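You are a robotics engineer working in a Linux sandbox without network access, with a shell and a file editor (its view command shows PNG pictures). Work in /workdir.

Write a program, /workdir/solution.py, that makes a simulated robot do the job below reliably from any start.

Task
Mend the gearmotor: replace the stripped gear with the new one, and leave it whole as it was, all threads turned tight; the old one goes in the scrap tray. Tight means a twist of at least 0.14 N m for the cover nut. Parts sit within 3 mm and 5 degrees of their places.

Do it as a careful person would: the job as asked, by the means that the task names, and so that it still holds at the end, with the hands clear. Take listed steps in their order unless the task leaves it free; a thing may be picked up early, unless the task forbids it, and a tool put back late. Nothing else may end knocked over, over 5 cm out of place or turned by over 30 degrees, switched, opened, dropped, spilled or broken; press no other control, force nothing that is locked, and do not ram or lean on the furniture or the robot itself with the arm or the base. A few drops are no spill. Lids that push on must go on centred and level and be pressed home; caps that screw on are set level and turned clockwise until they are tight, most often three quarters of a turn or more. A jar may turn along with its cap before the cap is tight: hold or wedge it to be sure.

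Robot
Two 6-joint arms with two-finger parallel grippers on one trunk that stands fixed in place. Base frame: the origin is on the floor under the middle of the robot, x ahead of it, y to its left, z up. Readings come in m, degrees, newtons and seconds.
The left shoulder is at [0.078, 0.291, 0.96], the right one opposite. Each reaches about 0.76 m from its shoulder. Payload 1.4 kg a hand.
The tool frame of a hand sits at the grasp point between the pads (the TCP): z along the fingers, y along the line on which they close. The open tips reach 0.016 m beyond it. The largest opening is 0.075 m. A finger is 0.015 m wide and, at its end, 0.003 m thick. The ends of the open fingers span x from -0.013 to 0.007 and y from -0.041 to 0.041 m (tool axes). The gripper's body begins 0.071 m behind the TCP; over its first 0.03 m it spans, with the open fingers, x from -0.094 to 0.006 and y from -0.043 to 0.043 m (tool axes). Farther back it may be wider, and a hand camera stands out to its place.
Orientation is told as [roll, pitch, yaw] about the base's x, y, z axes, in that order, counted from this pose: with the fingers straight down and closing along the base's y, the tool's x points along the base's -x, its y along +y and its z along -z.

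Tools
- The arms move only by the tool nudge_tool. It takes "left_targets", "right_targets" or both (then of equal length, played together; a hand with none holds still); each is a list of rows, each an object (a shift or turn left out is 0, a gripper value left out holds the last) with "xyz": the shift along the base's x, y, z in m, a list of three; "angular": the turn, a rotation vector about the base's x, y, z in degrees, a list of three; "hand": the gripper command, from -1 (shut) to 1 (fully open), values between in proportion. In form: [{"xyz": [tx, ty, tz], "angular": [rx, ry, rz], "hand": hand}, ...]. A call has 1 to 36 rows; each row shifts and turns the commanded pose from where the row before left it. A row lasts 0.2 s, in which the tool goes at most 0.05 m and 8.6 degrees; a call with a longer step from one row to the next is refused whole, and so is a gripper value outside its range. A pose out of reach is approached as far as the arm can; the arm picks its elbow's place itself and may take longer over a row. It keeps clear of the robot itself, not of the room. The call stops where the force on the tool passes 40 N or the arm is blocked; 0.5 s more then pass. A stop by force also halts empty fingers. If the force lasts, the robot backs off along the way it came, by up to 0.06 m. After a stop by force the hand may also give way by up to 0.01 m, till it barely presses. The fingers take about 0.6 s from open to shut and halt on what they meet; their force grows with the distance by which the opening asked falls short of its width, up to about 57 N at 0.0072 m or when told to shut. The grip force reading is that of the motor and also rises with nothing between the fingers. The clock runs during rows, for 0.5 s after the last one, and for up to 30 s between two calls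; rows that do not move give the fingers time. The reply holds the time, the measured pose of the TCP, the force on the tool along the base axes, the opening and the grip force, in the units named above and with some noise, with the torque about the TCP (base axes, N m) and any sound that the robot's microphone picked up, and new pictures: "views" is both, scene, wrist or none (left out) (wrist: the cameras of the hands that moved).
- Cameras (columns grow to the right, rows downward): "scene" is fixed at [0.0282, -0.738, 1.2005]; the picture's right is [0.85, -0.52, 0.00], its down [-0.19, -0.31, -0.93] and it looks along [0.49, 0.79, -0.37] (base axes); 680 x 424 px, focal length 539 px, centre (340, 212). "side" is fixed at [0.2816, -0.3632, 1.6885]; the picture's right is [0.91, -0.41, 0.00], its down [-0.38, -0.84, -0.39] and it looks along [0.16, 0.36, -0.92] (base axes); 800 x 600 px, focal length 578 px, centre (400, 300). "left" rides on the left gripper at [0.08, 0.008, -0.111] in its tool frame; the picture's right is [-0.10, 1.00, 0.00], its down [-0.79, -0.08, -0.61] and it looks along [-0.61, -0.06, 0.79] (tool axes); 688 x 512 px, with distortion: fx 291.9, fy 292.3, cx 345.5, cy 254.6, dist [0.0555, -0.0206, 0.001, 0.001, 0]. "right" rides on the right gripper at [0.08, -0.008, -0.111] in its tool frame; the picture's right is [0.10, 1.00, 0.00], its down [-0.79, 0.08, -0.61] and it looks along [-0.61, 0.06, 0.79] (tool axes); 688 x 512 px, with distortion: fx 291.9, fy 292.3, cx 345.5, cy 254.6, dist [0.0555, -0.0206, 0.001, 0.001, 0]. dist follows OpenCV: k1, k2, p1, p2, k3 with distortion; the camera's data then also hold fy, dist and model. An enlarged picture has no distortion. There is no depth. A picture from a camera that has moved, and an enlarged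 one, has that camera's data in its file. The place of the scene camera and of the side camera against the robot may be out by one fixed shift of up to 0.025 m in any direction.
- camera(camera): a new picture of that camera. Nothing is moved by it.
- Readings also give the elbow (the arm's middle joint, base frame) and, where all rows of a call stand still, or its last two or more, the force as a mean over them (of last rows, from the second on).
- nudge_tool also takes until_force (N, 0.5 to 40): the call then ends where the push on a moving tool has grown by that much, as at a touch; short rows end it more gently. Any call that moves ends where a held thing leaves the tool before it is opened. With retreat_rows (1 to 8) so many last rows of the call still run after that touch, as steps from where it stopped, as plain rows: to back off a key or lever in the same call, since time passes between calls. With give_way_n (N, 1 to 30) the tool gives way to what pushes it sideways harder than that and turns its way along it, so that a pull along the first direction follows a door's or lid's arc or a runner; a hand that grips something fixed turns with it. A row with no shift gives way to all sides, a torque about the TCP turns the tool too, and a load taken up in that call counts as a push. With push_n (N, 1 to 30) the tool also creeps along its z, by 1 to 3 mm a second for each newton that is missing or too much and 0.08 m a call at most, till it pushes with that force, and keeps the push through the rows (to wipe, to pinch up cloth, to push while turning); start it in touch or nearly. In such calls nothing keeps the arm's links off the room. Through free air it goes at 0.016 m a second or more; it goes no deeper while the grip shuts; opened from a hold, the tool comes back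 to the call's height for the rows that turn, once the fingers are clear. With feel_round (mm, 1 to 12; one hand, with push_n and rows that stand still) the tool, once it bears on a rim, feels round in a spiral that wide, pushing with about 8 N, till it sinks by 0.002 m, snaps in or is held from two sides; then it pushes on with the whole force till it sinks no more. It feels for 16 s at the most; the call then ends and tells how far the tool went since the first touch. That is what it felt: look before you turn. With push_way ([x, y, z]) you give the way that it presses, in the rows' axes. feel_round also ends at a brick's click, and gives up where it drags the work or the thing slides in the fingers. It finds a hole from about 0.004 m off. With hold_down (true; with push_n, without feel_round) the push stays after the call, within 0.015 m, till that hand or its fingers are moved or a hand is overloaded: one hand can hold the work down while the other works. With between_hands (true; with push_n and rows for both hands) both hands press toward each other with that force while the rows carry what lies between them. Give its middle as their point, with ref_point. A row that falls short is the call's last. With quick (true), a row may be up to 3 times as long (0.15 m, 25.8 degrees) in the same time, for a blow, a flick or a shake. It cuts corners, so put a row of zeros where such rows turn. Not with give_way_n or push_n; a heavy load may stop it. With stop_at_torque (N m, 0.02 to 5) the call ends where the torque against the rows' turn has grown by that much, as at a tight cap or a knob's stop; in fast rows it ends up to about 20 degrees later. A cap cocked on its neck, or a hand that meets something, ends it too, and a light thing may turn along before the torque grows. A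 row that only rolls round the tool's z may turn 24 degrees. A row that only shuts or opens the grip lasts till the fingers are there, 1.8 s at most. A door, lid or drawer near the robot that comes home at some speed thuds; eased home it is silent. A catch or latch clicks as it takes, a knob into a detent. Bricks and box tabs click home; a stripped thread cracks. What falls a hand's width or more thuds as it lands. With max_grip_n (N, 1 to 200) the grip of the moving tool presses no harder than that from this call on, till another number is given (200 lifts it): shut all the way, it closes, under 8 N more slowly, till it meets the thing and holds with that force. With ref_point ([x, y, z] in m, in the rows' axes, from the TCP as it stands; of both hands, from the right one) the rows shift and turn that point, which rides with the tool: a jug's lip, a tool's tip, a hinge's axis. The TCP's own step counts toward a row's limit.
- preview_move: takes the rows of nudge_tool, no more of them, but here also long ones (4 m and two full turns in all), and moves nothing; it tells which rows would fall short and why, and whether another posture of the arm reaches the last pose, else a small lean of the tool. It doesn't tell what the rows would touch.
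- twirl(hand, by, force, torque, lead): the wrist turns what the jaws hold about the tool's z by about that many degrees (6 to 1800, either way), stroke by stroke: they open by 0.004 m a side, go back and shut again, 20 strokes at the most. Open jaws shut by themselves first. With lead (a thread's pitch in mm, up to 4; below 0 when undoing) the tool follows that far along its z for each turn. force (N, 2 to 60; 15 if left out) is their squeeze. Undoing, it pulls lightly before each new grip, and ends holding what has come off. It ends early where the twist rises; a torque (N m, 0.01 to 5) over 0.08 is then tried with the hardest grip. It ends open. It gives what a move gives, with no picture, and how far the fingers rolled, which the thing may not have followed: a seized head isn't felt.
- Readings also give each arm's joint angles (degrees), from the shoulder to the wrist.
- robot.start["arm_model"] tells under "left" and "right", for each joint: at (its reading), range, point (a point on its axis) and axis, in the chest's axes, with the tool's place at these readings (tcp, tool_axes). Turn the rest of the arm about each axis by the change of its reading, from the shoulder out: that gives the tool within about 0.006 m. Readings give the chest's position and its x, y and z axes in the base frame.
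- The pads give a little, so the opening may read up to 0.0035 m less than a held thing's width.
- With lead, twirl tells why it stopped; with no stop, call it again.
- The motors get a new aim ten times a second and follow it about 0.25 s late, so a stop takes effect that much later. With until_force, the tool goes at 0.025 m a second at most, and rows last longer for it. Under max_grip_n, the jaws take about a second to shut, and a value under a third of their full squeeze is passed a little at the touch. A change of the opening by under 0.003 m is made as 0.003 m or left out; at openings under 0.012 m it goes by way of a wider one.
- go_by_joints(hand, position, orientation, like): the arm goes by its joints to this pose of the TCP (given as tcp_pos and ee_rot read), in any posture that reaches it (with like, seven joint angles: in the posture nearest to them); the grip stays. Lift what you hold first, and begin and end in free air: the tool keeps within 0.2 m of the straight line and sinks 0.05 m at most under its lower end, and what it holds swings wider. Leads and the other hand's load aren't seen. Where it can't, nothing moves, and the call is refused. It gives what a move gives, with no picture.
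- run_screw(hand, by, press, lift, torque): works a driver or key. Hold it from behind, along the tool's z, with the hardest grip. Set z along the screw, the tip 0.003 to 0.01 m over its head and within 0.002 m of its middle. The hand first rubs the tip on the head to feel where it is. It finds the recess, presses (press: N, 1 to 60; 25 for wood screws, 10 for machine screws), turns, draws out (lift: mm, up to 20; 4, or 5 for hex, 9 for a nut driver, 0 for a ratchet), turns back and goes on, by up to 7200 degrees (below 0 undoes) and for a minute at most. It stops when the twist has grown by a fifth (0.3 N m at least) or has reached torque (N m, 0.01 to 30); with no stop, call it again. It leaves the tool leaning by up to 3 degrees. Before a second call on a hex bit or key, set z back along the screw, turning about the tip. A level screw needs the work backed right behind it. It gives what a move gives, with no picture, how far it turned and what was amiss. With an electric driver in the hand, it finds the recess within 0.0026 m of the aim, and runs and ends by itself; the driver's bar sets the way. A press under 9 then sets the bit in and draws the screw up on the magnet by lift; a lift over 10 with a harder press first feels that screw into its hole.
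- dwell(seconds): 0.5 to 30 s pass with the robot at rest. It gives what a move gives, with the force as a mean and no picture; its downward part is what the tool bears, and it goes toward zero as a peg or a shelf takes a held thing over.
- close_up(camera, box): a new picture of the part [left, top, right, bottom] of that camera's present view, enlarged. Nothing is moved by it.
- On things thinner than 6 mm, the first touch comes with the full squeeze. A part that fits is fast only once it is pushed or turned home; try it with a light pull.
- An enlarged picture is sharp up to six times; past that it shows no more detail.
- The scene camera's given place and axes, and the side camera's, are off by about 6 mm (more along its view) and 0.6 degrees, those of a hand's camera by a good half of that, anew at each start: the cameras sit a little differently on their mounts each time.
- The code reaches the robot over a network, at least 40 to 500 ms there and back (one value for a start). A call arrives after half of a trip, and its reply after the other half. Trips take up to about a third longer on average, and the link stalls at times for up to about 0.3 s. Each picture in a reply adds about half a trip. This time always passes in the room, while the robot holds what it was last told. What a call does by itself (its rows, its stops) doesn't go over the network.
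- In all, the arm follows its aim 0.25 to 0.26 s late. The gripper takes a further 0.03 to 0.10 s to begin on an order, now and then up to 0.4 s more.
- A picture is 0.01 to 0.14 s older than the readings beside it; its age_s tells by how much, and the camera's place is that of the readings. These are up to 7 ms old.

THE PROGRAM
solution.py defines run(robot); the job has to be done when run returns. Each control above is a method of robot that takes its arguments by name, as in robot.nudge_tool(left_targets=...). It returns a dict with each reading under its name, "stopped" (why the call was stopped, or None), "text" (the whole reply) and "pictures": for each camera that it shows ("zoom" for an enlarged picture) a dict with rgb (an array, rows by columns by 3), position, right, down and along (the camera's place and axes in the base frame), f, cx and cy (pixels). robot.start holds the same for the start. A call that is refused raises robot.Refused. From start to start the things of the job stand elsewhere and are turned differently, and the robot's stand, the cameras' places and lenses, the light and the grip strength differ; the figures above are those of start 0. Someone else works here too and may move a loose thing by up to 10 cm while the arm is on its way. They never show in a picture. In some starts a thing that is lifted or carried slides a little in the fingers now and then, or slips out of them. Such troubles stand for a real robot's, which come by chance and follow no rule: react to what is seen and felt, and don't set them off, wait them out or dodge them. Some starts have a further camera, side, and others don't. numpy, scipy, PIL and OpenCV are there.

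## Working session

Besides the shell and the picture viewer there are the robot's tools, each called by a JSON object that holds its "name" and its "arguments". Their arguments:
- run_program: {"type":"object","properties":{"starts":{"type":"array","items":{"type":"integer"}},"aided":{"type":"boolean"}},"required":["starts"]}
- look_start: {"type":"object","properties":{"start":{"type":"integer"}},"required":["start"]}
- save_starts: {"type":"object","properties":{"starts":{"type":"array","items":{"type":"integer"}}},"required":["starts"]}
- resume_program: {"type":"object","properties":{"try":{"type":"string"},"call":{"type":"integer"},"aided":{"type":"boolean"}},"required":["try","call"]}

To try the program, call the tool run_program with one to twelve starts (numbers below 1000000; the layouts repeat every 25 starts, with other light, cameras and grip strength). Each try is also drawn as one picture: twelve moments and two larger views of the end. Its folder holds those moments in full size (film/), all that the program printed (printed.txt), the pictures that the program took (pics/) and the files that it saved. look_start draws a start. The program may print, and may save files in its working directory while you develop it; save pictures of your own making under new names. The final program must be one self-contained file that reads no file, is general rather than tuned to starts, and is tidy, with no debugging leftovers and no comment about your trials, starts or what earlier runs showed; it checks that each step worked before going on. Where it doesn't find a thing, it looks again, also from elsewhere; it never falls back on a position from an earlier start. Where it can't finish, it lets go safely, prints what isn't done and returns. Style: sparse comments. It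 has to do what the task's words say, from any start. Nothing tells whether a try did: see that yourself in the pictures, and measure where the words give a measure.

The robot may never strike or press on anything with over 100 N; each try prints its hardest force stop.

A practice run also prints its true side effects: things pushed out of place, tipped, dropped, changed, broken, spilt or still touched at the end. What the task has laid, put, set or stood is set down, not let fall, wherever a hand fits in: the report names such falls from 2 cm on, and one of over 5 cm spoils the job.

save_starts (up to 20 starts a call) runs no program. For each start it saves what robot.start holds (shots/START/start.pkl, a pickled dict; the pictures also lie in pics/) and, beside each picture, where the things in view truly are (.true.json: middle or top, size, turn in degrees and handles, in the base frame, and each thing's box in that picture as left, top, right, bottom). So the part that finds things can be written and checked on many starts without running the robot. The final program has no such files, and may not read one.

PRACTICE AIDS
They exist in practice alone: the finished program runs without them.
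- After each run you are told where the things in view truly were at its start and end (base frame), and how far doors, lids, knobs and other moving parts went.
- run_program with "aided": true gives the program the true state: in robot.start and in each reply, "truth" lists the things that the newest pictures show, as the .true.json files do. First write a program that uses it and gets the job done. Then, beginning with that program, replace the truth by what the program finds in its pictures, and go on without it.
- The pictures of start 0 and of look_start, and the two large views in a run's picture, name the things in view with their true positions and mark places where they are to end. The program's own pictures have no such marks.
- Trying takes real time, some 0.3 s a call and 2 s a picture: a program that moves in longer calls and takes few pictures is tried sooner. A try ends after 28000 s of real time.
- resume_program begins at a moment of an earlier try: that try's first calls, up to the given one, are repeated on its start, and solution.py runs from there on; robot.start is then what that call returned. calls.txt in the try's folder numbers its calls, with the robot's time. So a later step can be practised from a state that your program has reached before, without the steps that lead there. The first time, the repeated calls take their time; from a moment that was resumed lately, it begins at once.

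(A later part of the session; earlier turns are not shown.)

View /tmp/m1.png

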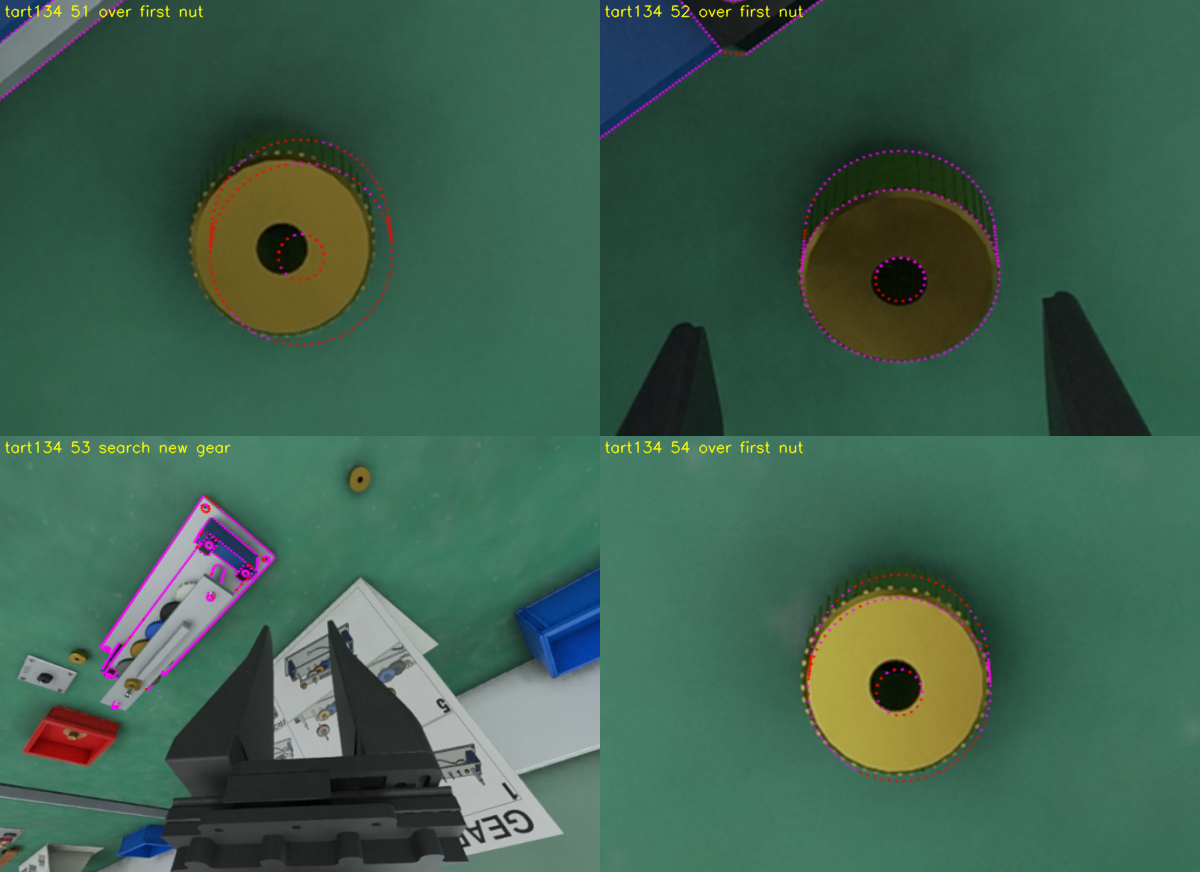

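{"name": "run_program", "arguments": {"starts": [167,200,201,203,204,207,208,210,211,212,214,215]}}

```text
start 167: the program ran to its end; ended at 1154 s after 550 calls; force stops 0; side effects: none; picture: runs/037_start167/film.png
truly, at the start (base frame, m): new gear middle [0.452, -0.302, 0.747], turned 170.0 degrees; black gear middle [0.475, -0.176, 0.807], turned -135.0 degrees; blue gear middle [0.456, -0.195, 0.814], turned -135.0 degrees; gold gear middle [0.437, -0.214, 0.821], turned -135.0 degrees; output gear middle [0.416, -0.234, 0.839], turned -135.0 degrees; gear cover plate middle [0.453, -0.198, 0.841], turned -135.0 degrees; cover nut middle [0.522, -0.129, 0.845], turned -135.0 degrees; cover nut middle [0.383, -0.267, 0.845], turned -135.0 degrees; stripped gear middle [0.493, -0.158, 0.8], turned -135.0 degrees; scrap tray top [0.184, -0.467, 0.744], turned -135.0 degrees; scrap tray middle [0.184, -0.467, 0.757], turned -135.0 degrees; leaflet middle [0.544, -0.46, 0.873], turned -129.0 degrees
truly, at the end (base frame, m): new gear middle [0.493, -0.158, 0.8], turned -116.0 degrees; black gear middle [0.475, -0.176, 0.807], turned -161.0 degrees; blue gear middle [0.456, -0.195, 0.814], turned -140.0 degrees; gold gear middle [0.437, -0.214, 0.821], turned -139.0 degrees; output gear middle [0.417, -0.234, 0.839], turned -135.0 degrees; gear cover plate middle [0.453, -0.198, 0.841], turned -135.0 degrees; cover nut middle [0.522, -0.129, 0.845], turned 173.0 degrees; cover nut middle [0.383, -0.267, 0.845], turned -72.0 degrees; stripped gear middle [0.176, -0.5, 0.751], turned 179.0 degrees; scrap tray top [0.184, -0.467, 0.744], turned -135.0 degrees; scrap tray middle [0.184, -0.467, 0.757], turned -135.0 degrees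; leaflet middle [0.544, -0.46, 0.873], turned -129.0 degrees
31   1.6  101.33] w 18.6 F [0.  0.6 0.3] T [ 0.    0.12 -0.08] 
 1134.3 r    nip 30 idle 0.03 twist 0.07 [ 98.79   0.6  104.56] w 18.7 F [ 0.9 -1.1  0.7] T [0.18 0.11 0.1 ] 
 1135.9 r    nip 25 idle 0.03 twist 0.09 [ 98.85   0.88 104.52] w 18.7 F [-0.7 -0.6  0.9] T [0.19 0.12 0.12] 
 1137.6 r    nip 20 idle 0.03 twist 0.10 [ 99.07   0.87 104.46] w 18.5 F [-1.2 -0.7 -0.5] T [0.06 0.12 0.13] 
 1139.2 r    nip 15 idle 0.03 twist 0.22 [ 98.66   1.   104.59] w 18.3 F [ 0.4  0.2 -0.8] T [-0.01  0.05  0.25] 
 1140.9 r    nip 10 idle 0.03 twist 0.16 [ 98.69   0.92 104.44] w 18.3 F [-0.3  0.3 -0.3] T [-0.04  0.03  0.19] 
 1142.6 r    nip 5 idle 0.03 twist 0.26 [ 98.81   0.83 104.48] w 18.3 F [-0.5 -0.6 -0.6] T [0.11 0.07 0.29] 
 1144.2 r    nip -0 idle 0.03 twist 0.26 [ 98.67   1.01 104.51] w 18.3 F [ 0.4 -0.5  1.4] T [ 0.1  -0.01  0.29] 
   fix right True  0.85 maha 4.4 dtool [ 0.05  0.95 -0.83] [-0.15 -0.09  0.04] [ 5. 23. 99. 57. 91.  0.]
   shot 55 over second nut
   seat 0.93 0.0
DONE



...........................................................................................................................................................................................................................................................................................................................................................................................................................................................................................................................................................................................................................................................................................................................................................................................................................................................................................................................................................................................................................................................................................................................................................................................................................................................................................................................................................................................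.................................................................................................................................................................

start 200: the program ran to its end; ended at 1119 s after 599 calls; force stops 0; side effects: none; picture: runs/037_start200/film.png
truly, at the start (base frame, m): new gear middle [0.375, -0.094, 0.747], turned 123.0 degrees; black gear middle [0.51, 0.111, 0.807], turned -90.0 degrees; blue gear middle [0.51, 0.085, 0.814], turned -90.0 degrees; gold gear middle [0.51, 0.058, 0.821], turned -90.0 degrees; output gear middle [0.51, 0.029, 0.839], turned -90.0 degrees; gear cover plate middle [0.51, 0.08, 0.841], turned -90.0 degrees; cover nut middle [0.51, 0.178, 0.845], turned -90.0 degrees; cover nut middle [0.51, -0.018, 0.845], turned -90.0 degrees; stripped gear middle [0.51, 0.137, 0.8], turned -90.0 degrees; scrap tray top [0.51, -0.3, 0.744], turned -90.0 degrees; scrap tray middle [0.51, -0.3, 0.757], turned -90.0 degrees
truly, at the end (base frame, m): new gear middle [0.51, 0.137, 0.8], turned 62.0 degrees; black gear middle [0.51, 0.111, 0.807], turned -27.0 degrees; blue gear middle [0.51, 0.085, 0.814], turned -28.0 degrees; gold gear middle [0.51, 0.058, 0.821], turned -11.0 degrees; output gear middle [0.51, 0.029, 0.839], turned -90.0 degrees; gear cover plate middle [0.51, 0.08, 0.841], turned -90.0 degrees; cover nut middle [0.51, 0.178, 0.845], turned -159.0 degrees; cover nut middle [0.51, -0.018, 0.845], turned -153.0 degrees; stripped gear middle [0.509, -0.305, 0.751], turned -26.0 degrees; scrap tray top [0.51, -0.3, 0.744], turned -90.0 degrees; scrap tray middle [0.51, -0.3, 0.757], turned -90.0 degrees
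ght hand): the torque grew by the amount asked; the commanded pose is now the measured one'] q [ 29.13  44.73  70.16  38.95 112.5  -44.78] cmd [39.49 57.84 46.   64.93 59.65 78.51] [-4.99 14.26 -6.41]
 1095.2 r rise 0.09 True [ 95.44   0.93 108.61] w 18.6 F [-0.5 -0.5 -0.9] T [ 0.06  0.14 -0.05] 
 1104.0 r    nip 60 idle 0.01 twist 0.10 [ 97.85   0.37 105.4 ] w 18.3 F [1.8 0.4 0.4] T [0.03 0.03 0.11] 
 1105.4 r    nip 55 idle 0.01 twist 0.16 [ 97.8    0.27 105.16] w 18.3 F [-0.6 -0.1  0.6] T [0.06 0.07 0.17] 
 1106.8 r    nip 50 idle 0.01 twist 0.18 [ 97.95   0.45 105.46] w 18.3 F [0.9 0.4 0.9] T [-0.01  0.02  0.19] 
 1108.3 r    nip 45 idle 0.01 twist 0.21 [ 98.02   0.37 105.41] w 18.3 F [ 1.8 -0.1  0.4] T [0.05 0.05 0.22] 
 1109.7 r    nip 40 idle 0.01 twist 0.25 [ 97.97   0.44 105.59] w 18.3 F [ 1.5 -0.6  0.7] T [0.1  0.08 0.26] 
   fix right True  0.86 maha 3.8 dtool [ 0.    0.06 -0.69] [0.02 0.19 0.05] [33. 37. 80. 28. 94. -7.]
   shot 62 over second nut
   seat 0.94 0.7
DONE



.........................................................................................................................................................................................................................................................................................................................................................................................................................................................................................................................................................................................................................................................................................................................................................................................................................................................................................................................................................................................................................................................................................................................................................................................................................................................................................................................................................................................................................................................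...................................................................................................

start 201: the program ran to its end; ended at 1141 s after 556 calls; force stops 0; side effects: none; picture: runs/037_start201/film.png
truly, at the start (base frame, m): new gear middle [0.468, -0.029, 0.747], turned -23.0 degrees; black gear middle [0.46, 0.211, 0.807], turned -90.0 degrees; blue gear middle [0.46, 0.185, 0.814], turned -90.0 degrees; gold gear middle [0.46, 0.158, 0.821], turned -90.0 degrees; output gear middle [0.46, 0.129, 0.839], turned -90.0 degrees; gear cover plate middle [0.46, 0.18, 0.841], turned -90.0 degrees; cover nut middle [0.46, 0.278, 0.845], turned -90.0 degrees; cover nut middle [0.46, 0.082, 0.845], turned -90.0 degrees; stripped gear middle [0.46, 0.237, 0.8], turned -90.0 degrees; scrap tray top [0.46, -0.2, 0.744], turned -90.0 degrees; scrap tray middle [0.46, -0.2, 0.757], turned -90.0 degrees
truly, at the end (base frame, m): new gear middle [0.46, 0.237, 0.8], turned 52.0 degrees; black gear middle [0.46, 0.211, 0.807], turned -86.0 degrees; blue gear middle [0.46, 0.185, 0.814], turned -154.0 degrees; gold gear middle [0.46, 0.158, 0.821], turned -84.0 degrees; output gear middle [0.46, 0.129, 0.839], turned -90.0 degrees; gear cover plate middle [0.46, 0.181, 0.841], turned -90.0 degrees; cover nut middle [0.46, 0.278, 0.845], turned -48.0 degrees; cover nut middle [0.46, 0.082, 0.845], turned -170.0 degrees; stripped gear middle [0.458, -0.196, 0.751], turned -40.0 degrees; scrap tray top [0.46, -0.2, 0.744], turned -90.0 degrees; scrap tray middle [0.46, -0.2, 0.757], turned -90.0 degrees
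ue grew by the amount asked; the commanded pose is now the measured one'] q [-27.94  42.99  71.78  53.63  89.24  -9.55] cmd [-29.55  43.93  70.26  67.39  78.63 109.38] [ 7.22  1.27 -1.99]
 1113.8 l rise 0.20 True [ 98.72  -1.61 105.08] w 18.3 F [0.6 1.  1.5] T [-0.15  0.04 -0.01] 
 1124.3 l    nip -4 idle 0.03 twist 0.10 [ 98.9   -0.15 103.73] w 18.6 F [-0.1 -0.4  0.1] T [ 0.04 -0.01  0.13] 
 1126.0 l    nip -9 idle 0.03 twist 0.12 [ 99.61  -0.56 103.78] w 18.6 F [ 0.3 -0.2 -0.2] T [0.07 0.03 0.15] 
 1127.6 l    nip -14 idle 0.03 twist 0.18 [ 98.86  -0.11 103.9 ] w 18.6 F [ 0.6 -1.8  1.1] T [0.26 0.01 0.21] 
 1129.2 l    nip -19 idle 0.03 twist 0.24 [ 98.71  -0.13 103.63] w 18.6 F [-1.5 -1.1  0.2] T [ 0.33 -0.06  0.27] 
 1130.8 l    nip -24 idle 0.03 twist 0.27 [ 99.4   -0.3  103.85] w 18.6 F [ 0.1 -0.9 -0.6] T [0.2  0.01 0.3 ] 
   fix left True  0.9 maha 3.6 dtool [ 0.52  1.39 -0.37] [0.15 0.02 0.29] [-28.  42.  68.  58.  89.  -8.]
   shot 57 over second nut
   seat 0.87 0.3
DONE



.........................................................................................................................................................................................................................................................................................................................................................................................................................................................................................................................................................................................................................................................................................................................................................................................................................................................................................................................................................................................................................................................................................................................................................................................................................................................................................................................................................................................................................................................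...................................................................................................

start 203: the program ran to its end; ended at 1137 s after 627 calls; force stops 0; side effects: none; picture: runs/037_start203/film.png
truly, at the start (base frame, m): new gear middle [0.382, 0.076, 0.747], turned 103.0 degrees; black gear middle [0.51, 0.161, 0.807], turned -90.0 degrees; blue gear middle [0.51, 0.135, 0.814], turned -90.0 degrees; gold gear middle [0.51, 0.108, 0.821], turned -90.0 degrees; output gear middle [0.51, 0.079, 0.839], turned -90.0 degrees; gear cover plate middle [0.51, 0.13, 0.841], turned -90.0 degrees; cover nut middle [0.51, 0.228, 0.845], turned -90.0 degrees; cover nut middle [0.51, 0.032, 0.845], turned -90.0 degrees; stripped gear middle [0.51, 0.187, 0.8], turned -90.0 degrees; scrap tray top [0.51, -0.25, 0.744], turned -90.0 degrees; scrap tray middle [0.51, -0.25, 0.757], turned -90.0 degrees
truly, at the end (base frame, m): new gear middle [0.51, 0.187, 0.8], turned 12.0 degrees; black gear middle [0.51, 0.161, 0.807], turned -88.0 degrees; blue gear middle [0.51, 0.135, 0.814], turned -89.0 degrees; gold gear middle [0.51, 0.108, 0.821], turned 21.0 degrees; output gear middle [0.51, 0.079, 0.839], turned -90.0 degrees; gear cover plate middle [0.51, 0.13, 0.841], turned -90.0 degrees; cover nut middle [0.51, 0.228, 0.845], turned -154.0 degrees; cover nut middle [0.51, 0.032, 0.845], turned -32.0 degrees; stripped gear middle [0.51, -0.257, 0.751], turned -43.0 degrees; scrap tray top [0.51, -0.25, 0.744], turned -90.0 degrees; scrap tray middle [0.51, -0.25, 0.757], turned -90.0 degrees
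 58.19  45.91  66.74  60.79  67.73] [ 8.86 13.1  -2.77]
 1111.6 l rise -0.01 True [ 98.45  -0.62 108.01] w 18.6 F [ 0.   0.7 -1.4] T [ 0.14  0.09 -0.04] 
 1120.7 l    nip -5 idle 0.01 twist 0.10 [ 98.08  -0.38 104.37] w 18.6 F [-0.6 -1.1 -0.1] T [ 0.12 -0.08  0.11] 
 1122.1 l    nip -10 idle 0.01 twist 0.13 [ 98.24  -0.37 104.39] w 18.6 F [ 1.  -0.2 -0.6] T [-0.07  0.01  0.14] 
 1123.5 l    nip -15 idle 0.01 twist 0.14 [ 97.78  -0.39 104.43] w 18.6 F [ 0.3 -0.1  0.3] T [-0.15  0.01  0.15] 
 1124.9 l    nip -20 idle 0.01 twist 0.18 [ 97.61  -0.37 104.26] w 18.6 F [ 0.5 -1.3  1. ] T [-0.05  0.01  0.19] 
 1126.3 l    nip -25 idle 0.01 twist 0.26 [ 97.73  -0.54 104.21] w 18.6 F [-0.9 -0.5  0. ] T [-0.11  0.03  0.27] 
 1127.8 l    nip -30 idle 0.01 twist 0.30 [ 98.01  -0.73 104.47] w 18.6 F [-0.7  0.3 -0.3] T [-0.08  0.04  0.31] 
   fix left True  0.93 maha 1.2 dtool [-0.16  0.76 -0.78] [ 0.15  0.07 -0.07] [-30.  40.  74.  37.  90.  -4.]
   shot 66 over second nut
   seat 0.92 0.0
DONE



.........................................................................................................................................................................................................................................................................................................................................................................................................................................................................................................................................................................................................................................................................................................................................................................................................................................................................................................................................................................................................................................................................................................................................................................................................................................................................................................................................................................................................................................................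...................................................................................................

start 204: the program ran to its end; ended at 1326 s after 594 calls; force stops 0; side effects: none; picture: runs/037_start204/film.png
truly, at the start (base frame, m): new gear middle [0.375, 0.01, 0.747], turned 57.0 degrees; black gear middle [0.46, 0.111, 0.807], turned -90.0 degrees; blue gear middle [0.46, 0.085, 0.814], turned -90.0 degrees; gold gear middle [0.46, 0.058, 0.821], turned -90.0 degrees; output gear middle [0.46, 0.029, 0.839], turned -90.0 degrees; gear cover plate middle [0.46, 0.08, 0.841], turned -90.0 degrees; cover nut middle [0.46, 0.178, 0.845], turned -90.0 degrees; cover nut middle [0.46, -0.018, 0.845], turned -90.0 degrees; stripped gear middle [0.46, 0.137, 0.8], turned -90.0 degrees; scrap tray top [0.46, -0.3, 0.744], turned -90.0 degrees; scrap tray middle [0.46, -0.3, 0.757], turned -90.0 degrees
truly, at the end (base frame, m): new gear middle [0.46, 0.137, 0.8], turned 56.0 degrees; black gear middle [0.46, 0.111, 0.807], turned -24.0 degrees; blue gear middle [0.46, 0.085, 0.814], turned -83.0 degrees; gold gear middle [0.46, 0.057, 0.821], turned -85.0 degrees; output gear middle [0.46, 0.029, 0.839], turned -149.0 degrees; gear cover plate middle [0.46, 0.08, 0.841], turned -90.0 degrees; cover nut middle [0.46, 0.178, 0.845], turned -54.0 degrees; cover nut middle [0.46, -0.018, 0.845], turned -128.0 degrees; stripped gear middle [0.466, -0.3, 0.751], turned -107.0 degrees; scrap tray top [0.46, -0.3, 0.744], turned -90.0 degrees; scrap tray middle [0.46, -0.3, 0.757], turned -90.0 degrees
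ue [100.71   0.46 105.25] w 18.5 F [-2.4  0.4  2.2] T [ 0.01 -0.15 -0.09] 
 1301.9 r    nip 58 idle 0.02 twist 0.07 [ 99.44   1.43 104.94] w 18.7 F [ 0.8 -0.3  0.3] T [-0.07  0.03  0.09] 
 1303.8 r    nip 53 idle 0.02 twist 0.08 [ 99.56   1.14 104.94] w 18.5 F [-0.5 -0.7  0.2] T [0.02 0.16 0.1 ] 
 1305.7 r    nip 48 idle 0.02 twist 0.12 [ 99.88   1.42 104.94] w 18.4 F [-1.1 -1.3 -0.1] T [0.04 0.07 0.14] 
 1307.5 r    nip 43 idle 0.02 twist 0.16 [ 99.59   1.26 104.91] w 18.4 F [-0.6 -0.8 -0.2] T [0.04 0.08 0.18] 
 1309.3 r    nip 38 idle 0.02 twist 0.16 [100.14   1.7  104.8 ] w 18.4 F [-1.  -2.1  0.3] T [0.06 0.08 0.18] 
 1311.2 r    nip 33 idle 0.02 twist 0.21 [ 99.31   1.46 105.7 ] w 18.4 F [4.4 1.7 1.4] T [0.   0.17 0.23] 
 1313.1 r    nip 28 idle 0.02 twist 0.26 [100.26   1.65 105.08] w 18.4 F [ 0.1 -0.9  0.4] T [0.04 0.02 0.28] 
   fix right True  0.88 maha 3.9 dtool [-0.69  2.01 -0.79] [0.02 0.06 0.15] [36. 52. 48. 67. 90.  0.]
   shot 62 over second nut
   seat 0.89 0.0
DONE



.........................................................................................................................................................................................................................................................................................................................................................................................................................................................................................................................................................................................................................................................................................................................................................................................................................................................................................................................................................................................................................................................................................................................................................................................................................................................................................................................................................................................................................................................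...................................................................................................

start 207: the program ran to its end; ended at 1105 s after 555 calls; force stops 0; side effects: none; picture: runs/037_start207/film.png
truly, at the start (base frame, m): new gear middle [0.293, -0.207, 0.747], turned 95.0 degrees; black gear middle [0.46, 0.111, 0.807], turned -90.0 degrees; blue gear middle [0.46, 0.085, 0.814], turned -90.0 degrees; gold gear middle [0.46, 0.058, 0.821], turned -90.0 degrees; output gear middle [0.46, 0.029, 0.839], turned -90.0 degrees; gear cover plate middle [0.46, 0.08, 0.841], turned -90.0 degrees; cover nut middle [0.46, 0.178, 0.845], turned -90.0 degrees; cover nut middle [0.46, -0.018, 0.845], turned -90.0 degrees; stripped gear middle [0.46, 0.137, 0.8], turned -90.0 degrees; scrap tray top [0.46, -0.3, 0.744], turned -90.0 degrees; scrap tray middle [0.46, -0.3, 0.757], turned -90.0 degrees; leaflet middle [0.681, 0.039, 0.873], turned -100.0 degrees
truly, at the end (base frame, m): new gear middle [0.46, 0.137, 0.8], turned 36.0 degrees; black gear middle [0.46, 0.111, 0.807], turned -87.0 degrees; blue gear middle [0.46, 0.085, 0.814], turned -93.0 degrees; gold gear middle [0.46, 0.057, 0.821], turned -96.0 degrees; output gear middle [0.46, 0.029, 0.839], turned -90.0 degrees; gear cover plate middle [0.46, 0.081, 0.841], turned -90.0 degrees; cover nut middle [0.46, 0.178, 0.845], turned -42.0 degrees; cover nut middle [0.46, -0.018, 0.845], turned -112.0 degrees; stripped gear middle [0.468, -0.303, 0.751], turned -106.0 degrees; scrap tray top [0.46, -0.3, 0.744], turned -90.0 degrees; scrap tray middle [0.46, -0.3, 0.757], turned -90.0 degrees
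9', "right joints allow a turn about the tool's z of: [180.0, -50.0]", 'stopped in row 7 (right hand): the torque grew by the amount asked; the commanded pose is now the measured one'] q [ 37.37  47.28  62.15  58.56 100.43 -57.98] cmd [ 35.03  48.98  59.42  68.55  82.73 111.8 ] [ 2.41  8.94 -0.43]
 1078.9 r rise 0.10 True [ 98.98  -0.13 106.7 ] w 18.4 F [1.5 0.8 1.7] T [-0.02  0.05 -0.12] 
 1088.8 r    nip 63 idle 0.00 twist 0.14 [ 98.78   0.97 103.38] w 18.4 F [-0.8 -1.7  0.4] T [0.04 0.01 0.14] 
 1090.4 r    nip 58 idle 0.00 twist 0.15 [ 98.8    1.18 103.54] w 18.4 F [ 0.  -0.8  0.7] T [0.02 0.06 0.15] 
 1091.9 r    nip 53 idle 0.00 twist 0.23 [ 99.38   1.52 103.39] w 18.4 F [ 0.2 -1.3  0.1] T [ 0.03 -0.02  0.23] 
 1093.5 r    nip 48 idle 0.00 twist 0.29 [ 99.31   1.39 103.4 ] w 18.4 F [ 0.3 -1.4 -0.4] T [0.14 0.05 0.29] 
   fix right True  0.83 maha 4.7 dtool [-0.94  1.55 -0.05] [ 0.08 -0.06  0.22] [ 36.  48.  57.  59.  94. -14.]
   shot 57 over second nut
   seat 0.91 0.0
DONE



.........................................................................................................................................................................................................................................................................................................................................................................................................................................................................................................................................................................................................................................................................................................................................................................................................................................................................................................................................................................................................................................................................................................................................................................................................................................................................................................................................................................................................................................................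...................................................................................................

start 208: the program ran to its end; ended at 1022 s after 566 calls; force stops 0; side effects: none; picture: runs/037_start208/film.png
truly, at the start (base frame, m): new gear middle [0.355, -0.19, 0.747], turned -11.0 degrees; black gear middle [0.41, 0.161, 0.807], turned -90.0 degrees; blue gear middle [0.41, 0.135, 0.814], turned -90.0 degrees; gold gear middle [0.41, 0.108, 0.821], turned -90.0 degrees; output gear middle [0.41, 0.079, 0.839], turned -90.0 degrees; gear cover plate middle [0.41, 0.13, 0.841], turned -90.0 degrees; cover nut middle [0.41, 0.228, 0.845], turned -90.0 degrees; cover nut middle [0.41, 0.032, 0.845], turned -90.0 degrees; stripped gear middle [0.41, 0.187, 0.8], turned -90.0 degrees; scrap tray top [0.439, -0.075, 0.744], turned -71.0 degrees; scrap tray middle [0.439, -0.075, 0.757], turned -71.0 degrees; leaflet middle [0.687, 0.143, 0.873], turned -81.0 degrees
truly, at the end (base frame, m): new gear middle [0.41, 0.187, 0.8], turned 7.0 degrees; black gear middle [0.41, 0.161, 0.807], turned -83.0 degrees; blue gear middle [0.41, 0.135, 0.814], turned -155.0 degrees; gold gear middle [0.41, 0.108, 0.821], turned -85.0 degrees; output gear middle [0.41, 0.079, 0.839], turned -60.0 degrees; gear cover plate middle [0.41, 0.131, 0.841], turned -90.0 degrees; cover nut middle [0.41, 0.228, 0.845], turned -2.0 degrees; cover nut middle [0.41, 0.032, 0.845], turned -165.0 degrees; stripped gear middle [0.431, -0.059, 0.751], turned 155.0 degrees; scrap tray top [0.439, -0.075, 0.744], turned -71.0 degrees; scrap tray middle [0.439, -0.075, 0.757], turned -71.0 degrees
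cmd [-37.73  46.14  67.2   73.54  81.41 109.52] [ 8.25 -1.47 -2.97]
  996.5 l rise 0.20 True [ 99.51  -0.82 108.03] w 18.7 F [-0.3  1.6  0. ] T [-0.16  0.06 -0.05] 
 1005.8 l    nip -12 idle 0.01 twist 0.06 [ 99.35   0.46 103.66] w 18.7 F [-0.5 -1.9  0.5] T [0.14 0.01 0.07] 
 1007.2 l    nip -17 idle 0.01 twist 0.18 [ 98.93   1.01 103.85] w 18.7 F [ 0.2  0.8 -0.4] T [0.17 0.04 0.19] 
 1008.6 l    nip -22 idle 0.01 twist 0.12 [ 99.55   0.86 103.92] w 18.5 F [ 1.6 -1.3  0.4] T [0.1  0.02 0.13] 
 1010.0 l    nip -27 idle 0.01 twist 0.13 [ 99.71   1.34 103.92] w 18.2 F [-0.4 -1.1  0.9] T [ 0.22 -0.03  0.14] 
 1011.4 l    nip -32 idle 0.01 twist 0.23 [ 99.93   1.13 103.91] w 18.2 F [ 0.7 -1.6 -0.3] T [ 0.14 -0.03  0.24] 
 1012.8 l    nip -37 idle 0.01 twist 0.24 [ 99.94   1.17 103.9 ] w 18.2 F [-0.4 -0.5  0.6] T [-0.03  0.07  0.25] 
   fix left True  0.87 maha 2.3 dtool [ 0.62  0.81 -0.9 ] [0.1  0.01 0.07] [-36.  45.  65.  64.  91.  -4.]
   shot 61 over second nut
   seat 0.85 0.0
DONE



.........................................................................................................................................................................................................................................................................................................................................................................................................................................................................................................................................................................................................................................................................................................................................................................................................................................................................................................................................................................................................................................................................................................................................................................................................................................................................................................................................................................................................................................................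...................................................................................................

start 210: the program ran to its end; ended at 1031 s after 544 calls; force stops 0; side effects: none; picture: runs/037_start210/film.png
truly, at the start (base frame, m): new gear middle [0.396, 0.313, 0.747], turned -137.0 degrees; black gear middle [0.46, 0.261, 0.807], turned -90.0 degrees; blue gear middle [0.46, 0.235, 0.814], turned -90.0 degrees; gold gear middle [0.46, 0.208, 0.821], turned -90.0 degrees; output gear middle [0.46, 0.179, 0.839], turned -90.0 degrees; gear cover plate middle [0.46, 0.23, 0.841], turned -90.0 degrees; cover nut middle [0.46, 0.328, 0.845], turned -90.0 degrees; cover nut middle [0.46, 0.132, 0.845], turned -90.0 degrees; stripped gear middle [0.46, 0.287, 0.8], turned -90.0 degrees; scrap tray top [0.46, -0.15, 0.744], turned -90.0 degrees; scrap tray middle [0.46, -0.15, 0.757], turned -90.0 degrees
truly, at the end (base frame, m): new gear middle [0.46, 0.287, 0.8], turned -122.0 degrees; black gear middle [0.46, 0.261, 0.807], turned -83.0 degrees; blue gear middle [0.46, 0.235, 0.814], turned -91.0 degrees; gold gear middle [0.46, 0.208, 0.821], turned -87.0 degrees; output gear middle [0.46, 0.179, 0.839], turned -90.0 degrees; gear cover plate middle [0.46, 0.231, 0.841], turned -90.0 degrees; cover nut middle [0.46, 0.328, 0.845], turned -94.0 degrees; cover nut middle [0.46, 0.132, 0.845], turned -135.0 degrees; stripped gear middle [0.455, -0.16, 0.751], turned -120.0 degrees; scrap tray top [0.46, -0.15, 0.744], turned -90.0 degrees; scrap tray middle [0.46, -0.15, 0.757], turned -90.0 degrees

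 1000.8 l rise 0.00 False [ 97.56  -0.09 101.41] w 18.3 F [ 4.4 -1.7 -0.5] T [0.12 0.23 0.04] 
   follow: ['time: 1008.3', "left joints allow a turn about the tool's z of: [170.0, -60.0]", 'stopped in row 8 (left hand): the torque grew by the amount asked; the commanded pose is now the measured one'] q [-18.58  44.35  70.76  62.74  89.59 -49.07] cmd [-28.1   35.73  85.06  57.85  88.71 109.66] [ 3.77 -1.69  1.49]
 1008.3 l rise 0.00 True [ 98.62   0.66 101.6 ] w 18.5 F [2.5 0.5 1.1] T [-0.05 -0.01 -0.23] 
 1017.7 l    nip 2 idle 0.00 twist 0.17 [ 99.6   -1.48 102.6 ] w 18.3 F [ 0.2 -0.3 -0.6] T [0.21 0.2  0.17] 
 1019.1 l    nip -3 idle 0.00 twist 0.22 [100.01  -0.93 102.71] w 18.3 F [ 0.9 -0.4  1. ] T [0.12 0.13 0.22] 
 1020.6 l    nip -8 idle 0.00 twist 0.27 [100.17  -0.93 102.78] w 18.3 F [-0.6 -0.7  0. ] T [0.11 0.1  0.27] 
   fix left True  0.92 maha 2.7 dtool [ 0.42  0.68 -0.51] [0.02 0.05 0.1 ] [-21.  49.  57.  74.  87. -20.]
   shot 55 over second nut
   seat 0.91 0.2
DONE



..........................................................................................................................................................................................................................................................................................................................................................................................................................................................................................................................................................................................................................................................................................................................................................................................................................................................................................................................................................................................................................................................................................................................................................................................................................................................................................................................................................................................................................................................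..................................................................................................

start 211: the program ran to its end; ended at 1283 s after 612 calls; force stops 0; side effects: none; picture: runs/037_start211/film.png
truly, at the start (base frame, m): new gear middle [0.483, -0.089, 0.747], turned -26.0 degrees; black gear middle [0.51, 0.211, 0.807], turned -90.0 degrees; blue gear middle [0.51, 0.185, 0.814], turned -90.0 degrees; gold gear middle [0.51, 0.158, 0.821], turned -90.0 degrees; output gear middle [0.51, 0.129, 0.839], turned -90.0 degrees; gear cover plate middle [0.51, 0.18, 0.841], turned -90.0 degrees; cover nut middle [0.51, 0.278, 0.845], turned -90.0 degrees; cover nut middle [0.51, 0.082, 0.845], turned -90.0 degrees; stripped gear middle [0.51, 0.237, 0.8], turned -90.0 degrees; scrap tray top [0.51, -0.2, 0.744], turned -90.0 degrees; scrap tray middle [0.51, -0.2, 0.757], turned -90.0 degrees
truly, at the end (base frame, m): new gear middle [0.51, 0.237, 0.8], turned 63.0 degrees; black gear middle [0.51, 0.211, 0.807], turned -83.0 degrees; blue gear middle [0.51, 0.185, 0.814], turned -84.0 degrees; gold gear middle [0.51, 0.158, 0.821], turned -85.0 degrees; output gear middle [0.51, 0.129, 0.839], turned -92.0 degrees; gear cover plate middle [0.511, 0.181, 0.841], turned -90.0 degrees; cover nut middle [0.51, 0.278, 0.845], turned -82.0 degrees; cover nut middle [0.51, 0.082, 0.845], turned -32.0 degrees; stripped gear middle [0.509, -0.208, 0.751], turned -28.0 degrees; scrap tray top [0.51, -0.2, 0.744], turned -90.0 degrees; scrap tray middle [0.51, -0.2, 0.757], turned -90.0 degrees
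e amount asked; the commanded pose is now the measured one'] q [-22.62  57.11  46.25  74.21  67.21  81.85] cmd [-22.29  57.4   46.45  73.89  67.22  83.16] [ 2.25  2.35 -3.27]
 1252.9 l rise 0.33 True [101.09  -3.11 106.55] w 18.6 F [2.8 0.1 1.4] T [ 0.03  0.16 -0.05] 
 1265.1 l    nip -0 idle 0.01 twist 0.12 [ 97.41  -0.44 104.03] w 18.6 F [ 0.9 -0.8  1.4] T [-0.01 -0.03  0.13] 
 1266.7 l    nip -5 idle 0.01 twist 0.18 [ 97.73  -0.68 103.77] w 18.6 F [-0.7 -1.   0.8] T [ 0.16 -0.1   0.19] 
 1268.4 l    nip -10 idle 0.01 twist 0.18 [ 97.87  -0.85 103.72] w 18.6 F [-0.5 -0.4  1.7] T [-0.04 -0.01  0.19] 
 1270.0 l    nip -15 idle 0.01 twist 0.18 [ 97.84  -0.92 103.64] w 18.6 F [ 0.5  0.1 -0.3] T [-0.07  0.01  0.19] 
 1271.7 l    nip -20 idle 0.01 twist 0.30 [ 97.92  -0.88 103.57] w 18.6 F [-0.1 -1.8 -0.7] T [ 0.13 -0.16  0.31] 
   fix left True  0.83 maha 3.9 dtool [ 0.45  0.55 -1.53] [ 0.21 -0.02 -0.19] [-25.  43.  69.  48.  89.  -7.]
   shot 64 over second nut
   seat 0.78 0.3
DONE



.........................................................................................................................................................................................................................................................................................................................................................................................................................................................................................................................................................................................................................................................................................................................................................................................................................................................................................................................................................................................................................................................................................................................................................................................................................................................................................................................................................................................................................................................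...................................................................................................

start 212: the program ran to its end; ended at 1017 s after 544 calls; force stops 0; side effects: none; picture: runs/037_start212/film.png
truly, at the start (base frame, m): new gear middle [0.374, 0.115, 0.747], turned -87.0 degrees; black gear middle [0.46, 0.061, 0.807], turned -90.0 degrees; blue gear middle [0.46, 0.035, 0.814], turned -90.0 degrees; gold gear middle [0.46, 0.008, 0.821], turned -90.0 degrees; output gear middle [0.46, -0.021, 0.839], turned -90.0 degrees; gear cover plate middle [0.46, 0.03, 0.841], turned -90.0 degrees; cover nut middle [0.46, 0.128, 0.845], turned -90.0 degrees; cover nut middle [0.46, -0.068, 0.845], turned -90.0 degrees; stripped gear middle [0.46, 0.087, 0.8], turned -90.0 degrees; scrap tray top [0.46, -0.35, 0.744], turned -90.0 degrees; scrap tray middle [0.46, -0.35, 0.757], turned -90.0 degrees
truly, at the end (base frame, m): new gear middle [0.46, 0.087, 0.8], turned -102.0 degrees; black gear middle [0.46, 0.061, 0.807], turned -89.0 degrees; blue gear middle [0.46, 0.035, 0.814], turned -92.0 degrees; gold gear middle [0.46, 0.008, 0.821], turned 145.0 degrees; output gear middle [0.46, -0.021, 0.839], turned -90.0 degrees; gear cover plate middle [0.461, 0.03, 0.841], turned -90.0 degrees; cover nut middle [0.46, 0.128, 0.845], turned -51.0 degrees; cover nut middle [0.46, -0.068, 0.845], turned -167.0 degrees; stripped gear middle [0.465, -0.354, 0.751], turned -108.0 degrees; scrap tray top [0.46, -0.35, 0.744], turned -90.0 degrees; scrap tray middle [0.46, -0.35, 0.757], turned -90.0 degrees
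 0.02] 
  976.5 r rise 0.69 False [ 98.2   -0.96 106.25] w 18.5 F [ 0.6  1.4 -0.1] T [-0.09  0.08  0.03] 
  988.0 r rise 0.20 False [100.37  -0.89 105.63] w 18.7 F [-1.2  0.2 -1.6] T [ 0.05 -0.28  0.02] 
   follow: ['time: 995.5', "right joints allow a turn about the tool's z of: [120.0, -120.0]", 'stopped in row 11 (right hand): the torque grew by the amount asked; the commanded pose is now the measured one'] q [31.04 44.13 68.98 54.38 89.5  -0.45] cmd [ 29.8   45.43  66.59  68.71  79.84 109.29] [ 4.77  6.62 -0.49]
  995.5 r rise 0.20 True [ 99.32   0.32 105.79] w 18.5 F [1.6 1.6 0.5] T [-0.07 -0.01 -0.29] 
 1005.1 r    nip 56 idle 0.00 twist 0.21 [100.37  -0.38 102.3 ] w 18.5 F [ 0.3  0.  -0.5] T [0.02 0.1  0.21] 
 1006.5 r    nip 51 idle 0.00 twist 0.29 [100.58  -0.15 102.23] w 18.5 F [ 1.8 -0.7  0. ] T [0.   0.14 0.29] 
   fix right True  0.82 maha 3.6 dtool [-0.68  0.81 -0.51] [ 0.04 -0.04  0.1 ] [ 32.  42.  67.  59.  92. -25.]
   shot 56 over second nut
   seat 0.91 0.0
DONE



.........................................................................................................................................................................................................................................................................................................................................................................................................................................................................................................................................................................................................................................................................................................................................................................................................................................................................................................................................................................................................................................................................................................................................................................................................................................................................................................................................................................................................................................................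...................................................................................................

start 214: the program ran to its end; ended at 1161 s after 581 calls; force stops 0; side effects: none; picture: runs/037_start214/film.png
truly, at the start (base frame, m): new gear middle [0.402, 0.024, 0.747], turned 26.0 degrees; black gear middle [0.51, 0.211, 0.807], turned -90.0 degrees; blue gear middle [0.51, 0.185, 0.814], turned -90.0 degrees; gold gear middle [0.51, 0.158, 0.821], turned -90.0 degrees; output gear middle [0.51, 0.129, 0.839], turned -90.0 degrees; gear cover plate middle [0.51, 0.18, 0.841], turned -90.0 degrees; cover nut middle [0.51, 0.278, 0.845], turned -90.0 degrees; cover nut middle [0.51, 0.082, 0.845], turned -90.0 degrees; stripped gear middle [0.51, 0.237, 0.8], turned -90.0 degrees; scrap tray top [0.51, -0.2, 0.744], turned -90.0 degrees; scrap tray middle [0.51, -0.2, 0.757], turned -90.0 degrees; leaflet middle [0.712, 0.227, 0.873], turned -90.0 degrees
truly, at the end (base frame, m): new gear middle [0.51, 0.237, 0.8], turned -35.0 degrees; black gear middle [0.51, 0.211, 0.807], turned -85.0 degrees; blue gear middle [0.51, 0.185, 0.814], turned -90.0 degrees; gold gear middle [0.51, 0.158, 0.821], turned -85.0 degrees; output gear middle [0.51, 0.129, 0.839], turned -91.0 degrees; gear cover plate middle [0.51, 0.18, 0.841], turned -90.0 degrees; cover nut middle [0.51, 0.278, 0.845], turned -102.0 degrees; cover nut middle [0.51, 0.082, 0.845], turned -134.0 degrees; stripped gear middle [0.509, -0.197, 0.751], turned -36.0 degrees; scrap tray top [0.51, -0.2, 0.744], turned -90.0 degrees; scrap tray middle [0.51, -0.2, 0.757], turned -90.0 degrees
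  ] w 18.7 F [ 0.2 -0.4  0.2] T [-0.09 -0.02  0.1 ] 
 1141.9 l    nip -3 idle 0.01 twist 0.08 [ 98.01  -1.52 104.84] w 18.5 F [0.3 0.1 0.1] T [-0.04 -0.05  0.09] 
 1143.5 l    nip -8 idle 0.01 twist 0.07 [ 98.17  -1.2  104.92] w 18.5 F [0.2 0.  0.7] T [-0.05  0.03  0.08] 
 1145.1 l    nip -13 idle 0.01 twist 0.12 [ 98.15  -1.05 105.06] w 18.3 F [-0.4 -0.3 -0.2] T [-0.04 -0.02  0.13] 
 1146.7 l    nip -18 idle 0.01 twist 0.18 [ 98.21  -1.24 105.1 ] w 18.3 F [ 1.4 -1.6 -0.1] T [0.   0.08 0.19] 
 1148.2 l    nip -23 idle 0.01 twist 0.19 [ 98.36  -1.11 104.87] w 18.3 F [-0.4 -0.1  0. ] T [-0.09 -0.02  0.2 ] 
 1149.8 l    nip -28 idle 0.01 twist 0.22 [ 98.4  -1.2 105. ] w 18.3 F [-0.5 -0.2  0.3] T [-0.08  0.11  0.23] 
 1151.4 l    nip -33 idle 0.01 twist 0.27 [ 98.21  -1.44 104.85] w 18.3 F [-0.7 -0.5 -1. ] T [-0.13  0.05  0.28] 
   fix left True  0.93 maha 2.4 dtool [ 1.28  1.2  -1.01] [ 0.17 -0.15  0.15] [-24.  38.  78.  40.  86.   3.]
   shot 57 over second nut
   seat 0.91 0.0
DONE



.........................................................................................................................................................................................................................................................................................................................................................................................................................................................................................................................................................................................................................................................................................................................................................................................................................................................................................................................................................................................................................................................................................................................................................................................................................................................................................................................................................................................................................................................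...................................................................................................

start 215: the program ran to its end; ended at 1208 s after 637 calls; force stops 0; side effects: none; picture: runs/037_start215/film.png
truly, at the start (base frame, m): new gear middle [0.446, 0.024, 0.747], turned 9.0 degrees; black gear middle [0.51, 0.111, 0.807], turned -90.0 degrees; blue gear middle [0.51, 0.085, 0.814], turned -90.0 degrees; gold gear middle [0.51, 0.058, 0.821], turned -90.0 degrees; output gear middle [0.51, 0.029, 0.839], turned -90.0 degrees; gear cover plate middle [0.51, 0.08, 0.841], turned -90.0 degrees; cover nut middle [0.51, 0.178, 0.845], turned -90.0 degrees; cover nut middle [0.51, -0.018, 0.845], turned -90.0 degrees; stripped gear middle [0.51, 0.137, 0.8], turned -90.0 degrees; scrap tray top [0.536, -0.174, 0.744], turned -61.0 degrees; scrap tray middle [0.536, -0.174, 0.757], turned -61.0 degrees
truly, at the end (base frame, m): new gear middle [0.51, 0.137, 0.8], turned -47.0 degrees; black gear middle [0.51, 0.111, 0.807], turned -23.0 degrees; blue gear middle [0.51, 0.085, 0.814], turned -23.0 degrees; gold gear middle [0.51, 0.057, 0.821], turned -86.0 degrees; output gear middle [0.51, 0.029, 0.839], turned -105.0 degrees; gear cover plate middle [0.51, 0.079, 0.841], turned -90.0 degrees; cover nut middle [0.51, 0.178, 0.845], turned -105.0 degrees; cover nut middle [0.51, -0.018, 0.845], turned -107.0 degrees; stripped gear middle [0.535, -0.175, 0.751], turned -116.0 degrees; scrap tray top [0.536, -0.174, 0.744], turned -61.0 degrees; scrap tray middle [0.536, -0.174, 0.757], turned -61.0 degrees
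.22  48.26  57.65  51.97  67.84] [ 1.86  4.71 -3.46]
 1181.0 l rise 0.28 True [102.29  -1.64 108.43] w 18.5 F [0.3 0.8 1. ] T [-0.02 -0.05  0.03] 
 1191.7 l    nip -11 idle -0.01 twist 0.04 [ 97.9   -0.65 104.3 ] w 18.4 F [ 0.2 -0.9  1.1] T [-0.13  0.05  0.03] 
 1193.1 l    nip -16 idle -0.01 twist 0.11 [ 98.15  -0.69 104.07] w 18.4 F [-0.5 -1.   0.2] T [-0.11  0.    0.1 ] 
 1194.5 l    nip -21 idle -0.01 twist 0.13 [ 97.75  -0.93 104.32] w 18.4 F [-0.6  0.2 -1.2] T [-0.14  0.07  0.12] 
 1195.8 l    nip -26 idle -0.01 twist 0.15 [ 98.11  -1.04 104.32] w 18.4 F [-1.3 -0.6  0. ] T [-0.12 -0.05  0.14] 
 1197.2 l    nip -31 idle -0.01 twist 0.23 [ 97.97  -0.96 104.15] w 18.4 F [-1.4  0.7  0. ] T [-0.05 -0.04  0.22] 
 1198.5 l    nip -36 idle -0.01 twist 0.21 [ 98.06  -1.19 104.05] w 18.4 F [-1.8  1.4  2. ] T [-0.17 -0.01  0.2 ] 
   fix left True  0.88 maha 1.7 dtool [ 0.02  0.22 -1.51] [ 0.22 -0.03 -0.09] [-36.  35.  87.  15.  92.  -2.]
   shot 66 over second nut
   seat 0.83 0.3
DONE



.........................................................................................................................................................................................................................................................................................................................................................................................................................................................................................................................................................................................................................................................................................................................................................................................................................................................................................................................................................................................................................................................................................................................................................................................................................................................................................................................................................................................................................................................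...................................................................................................
```

```bash
cd /workdir/runs; for r in 037_*; do echo "$r: fixFalse $(grep -c '   fix .* False' $r/printed.txt) wide $(grep -c '   fix .* True wide' $r/printed.txt) spirals $(grep -c ' spiral ' $r/printed.txt) | $(grep '^Trouble' $r/printed.txt | cut -c10-70 | tr '\n' '|')"; done; for r in 037_*; do sed -n '/^STEP 13/,/^STEP 14/p' $r/printed.txt | grep 'pushed\|waggle 9.7\|spiral' | sed "s/^/$r /; s/  */ /g" | cut -c1-80; done
```

```text
037_start167: fixFalse 1 wide 0 spirals 0 | 
037_start200: fixFalse 0 wide 0 spirals 0 | stopped in row 10 (right hand): the held thing left the tool;|the blue gear is not where it was.|
037_start201: fixFalse 0 wide 0 spirals 0 | 
037_start203: fixFalse 0 wide 0 spirals 0 | the blue gear is not where it was.|
037_start204: fixFalse 0 wide 0 spirals 1 | the output gear is not where it was.|
037_start207: fixFalse 0 wide 0 spirals 0 | 
037_start208: fixFalse 0 wide 0 spirals 0 | 
037_start210: fixFalse 0 wide 0 spirals 1 | 
037_start211: fixFalse 0 wide 0 spirals 0 | the cover would not go down.|the cover is not where it was.|
037_start212: fixFalse 0 wide 0 spirals 0 | 
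037_start214: fixFalse 1 wide 0 spirals 1 | 
037_start215: fixFalse 0 wide 0 spirals 2 | 
037_start167 803.7 r pushed -8.5 [ -0.78 -0.41 108.55] w 7.3 F [ 0.2 0.1 -1.3] T
037_start167 805.4 r waggle 9.7 by 0: 5.7 [-0.58 0.95 98.83] w 7.3 F [ 0.6 -0.1 
037_start200 758.3 l pushed -10.4 [ -0.11 -0.56 106.9 ] w 7.1 F [ 0. -0.1 -1.4] 
037_start200 759.7 l waggle 9.7 by 0: 2.9 [-0.48 -0.81 96.12] w 7.1 F [ 1.8 0.4 
037_start201 787.8 l pushed -9.5 [ 0.04 -0.69 107.42] w 7.1 F [-0.6 -0.9 -0.7] T
037_start201 789.4 l waggle 9.7 by 0: 5.3 [-0.21 -0.64 98.25] w 7.1 F [-0.1 -0.3
037_start203 788.8 l pushed -6.7 [ -0.16 -0.48 110.45] w 7.0 F [-0.1 -0.3 -1.1] 
037_start203 790.2 l waggle 9.7 by 0: 4.4 [-0.25 -0.41 97.46] w 7.0 F [-0.3 -1. 
037_start204 913.8 l pushed -8.7 [ 1.03 -1.27 108.3 ] w 7.3 F [ 1.2 -0.8 -0.6] T
037_start204 915.6 l waggle 9.7 by 0: 3.6 [-0.02 -1.58 96.65] w 7.3 F [ 0.1 -1. 
037_start207 724.3 l pushed -6.5 [ 1.17 -0.41 110.35] w 7.2 F [-0.2 -1.3 -0.4] T
037_start207 725.8 l waggle 9.7 by 0: 4.7 [ 2.07 -0.36 97.34] w 7.2 F [-0.4 -0.5
037_start208 709.2 l pushed -8.9 [ -0.63 -0.84 108.05] w 7.2 F [-1. -0.7 -0.5] T
037_start208 710.5 l waggle 9.7 by 0: 8.4 [ 0.33 0.41 101.17] w 7.2 F [ 0. -0.1 
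037_start210 697.5 l pushed -7.3 [ 0.92 -0.64 109.47] w 7.1 F [ 0.2 -1.7 0.4] T 
037_start210 699.0 l waggle 9.7 by 0: 3.6 [ 1.24 -0.58 96.51] w 7.1 F [ 0.2 -1. 
037_start211 831.0 l pushed -8.4 [ -0.11 -0.3 108.93] w 7.2 F [-0.5 0. -0.3] T [
037_start211 832.7 l waggle 9.7 by 0: 14.7 [ 0.57 -0.28 107.59] w 7.2 F [-0.6 0.
037_start211 838.4 l waggle 9.7 by 1: 14.8 [ 0.81 1.9 107.67] w 7.2 F [1.3 0.6 5
037_start211 844.0 l waggle 9.7 by 2: 14.9 [ 1.31 2.71 107.77] w 7.2 F [1.1 0. 5
037_start211 849.7 l waggle 9.7 by 3: 15.0 [ 1.25 2.44 107.64] w 7.2 F [-1.9 -0.
037_start211 920.3 l pushed -7.9 [ -0.26 -0.12 109.24] w 7.2 F [-1.3 0.2 -0.9] T
037_start211 922.0 l waggle 9.7 by 0: 3.3 [-0.58 -0.89 96.45] w 7.2 F [-3.9 0.2 
037_start212 692.5 r pushed -6.7 [ 0.39 -0.17 110.39] w 7.2 F [ 0.6 1.6 -0.4] T 
037_start212 693.9 r waggle 9.7 by 0: 6.1 [ 1.17 -0.67 99.01] w 7.0 F [ 0.1 0.7 
037_start214 797.3 l pushed -10.2 [ -0.8 -0.5 107.06] w 7.0 F [-0.2 0.2 -0.8] T 
037_start214 798.9 l waggle 9.7 by 0: 3.5 [-0.93 -0.3 96.81] w 7.0 F [ 0.4 0.8 -
037_start215 809.9 l pushed -7.2 [ -0.69 -1.44 109.89] w 7.4 F [-1.3 0.7 0.2] T 
037_start215 811.3 l waggle 9.7 by 0: 4.5 [-0.94 -1.15 97.61] w 7.4 F [-0.3 -0.1
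```

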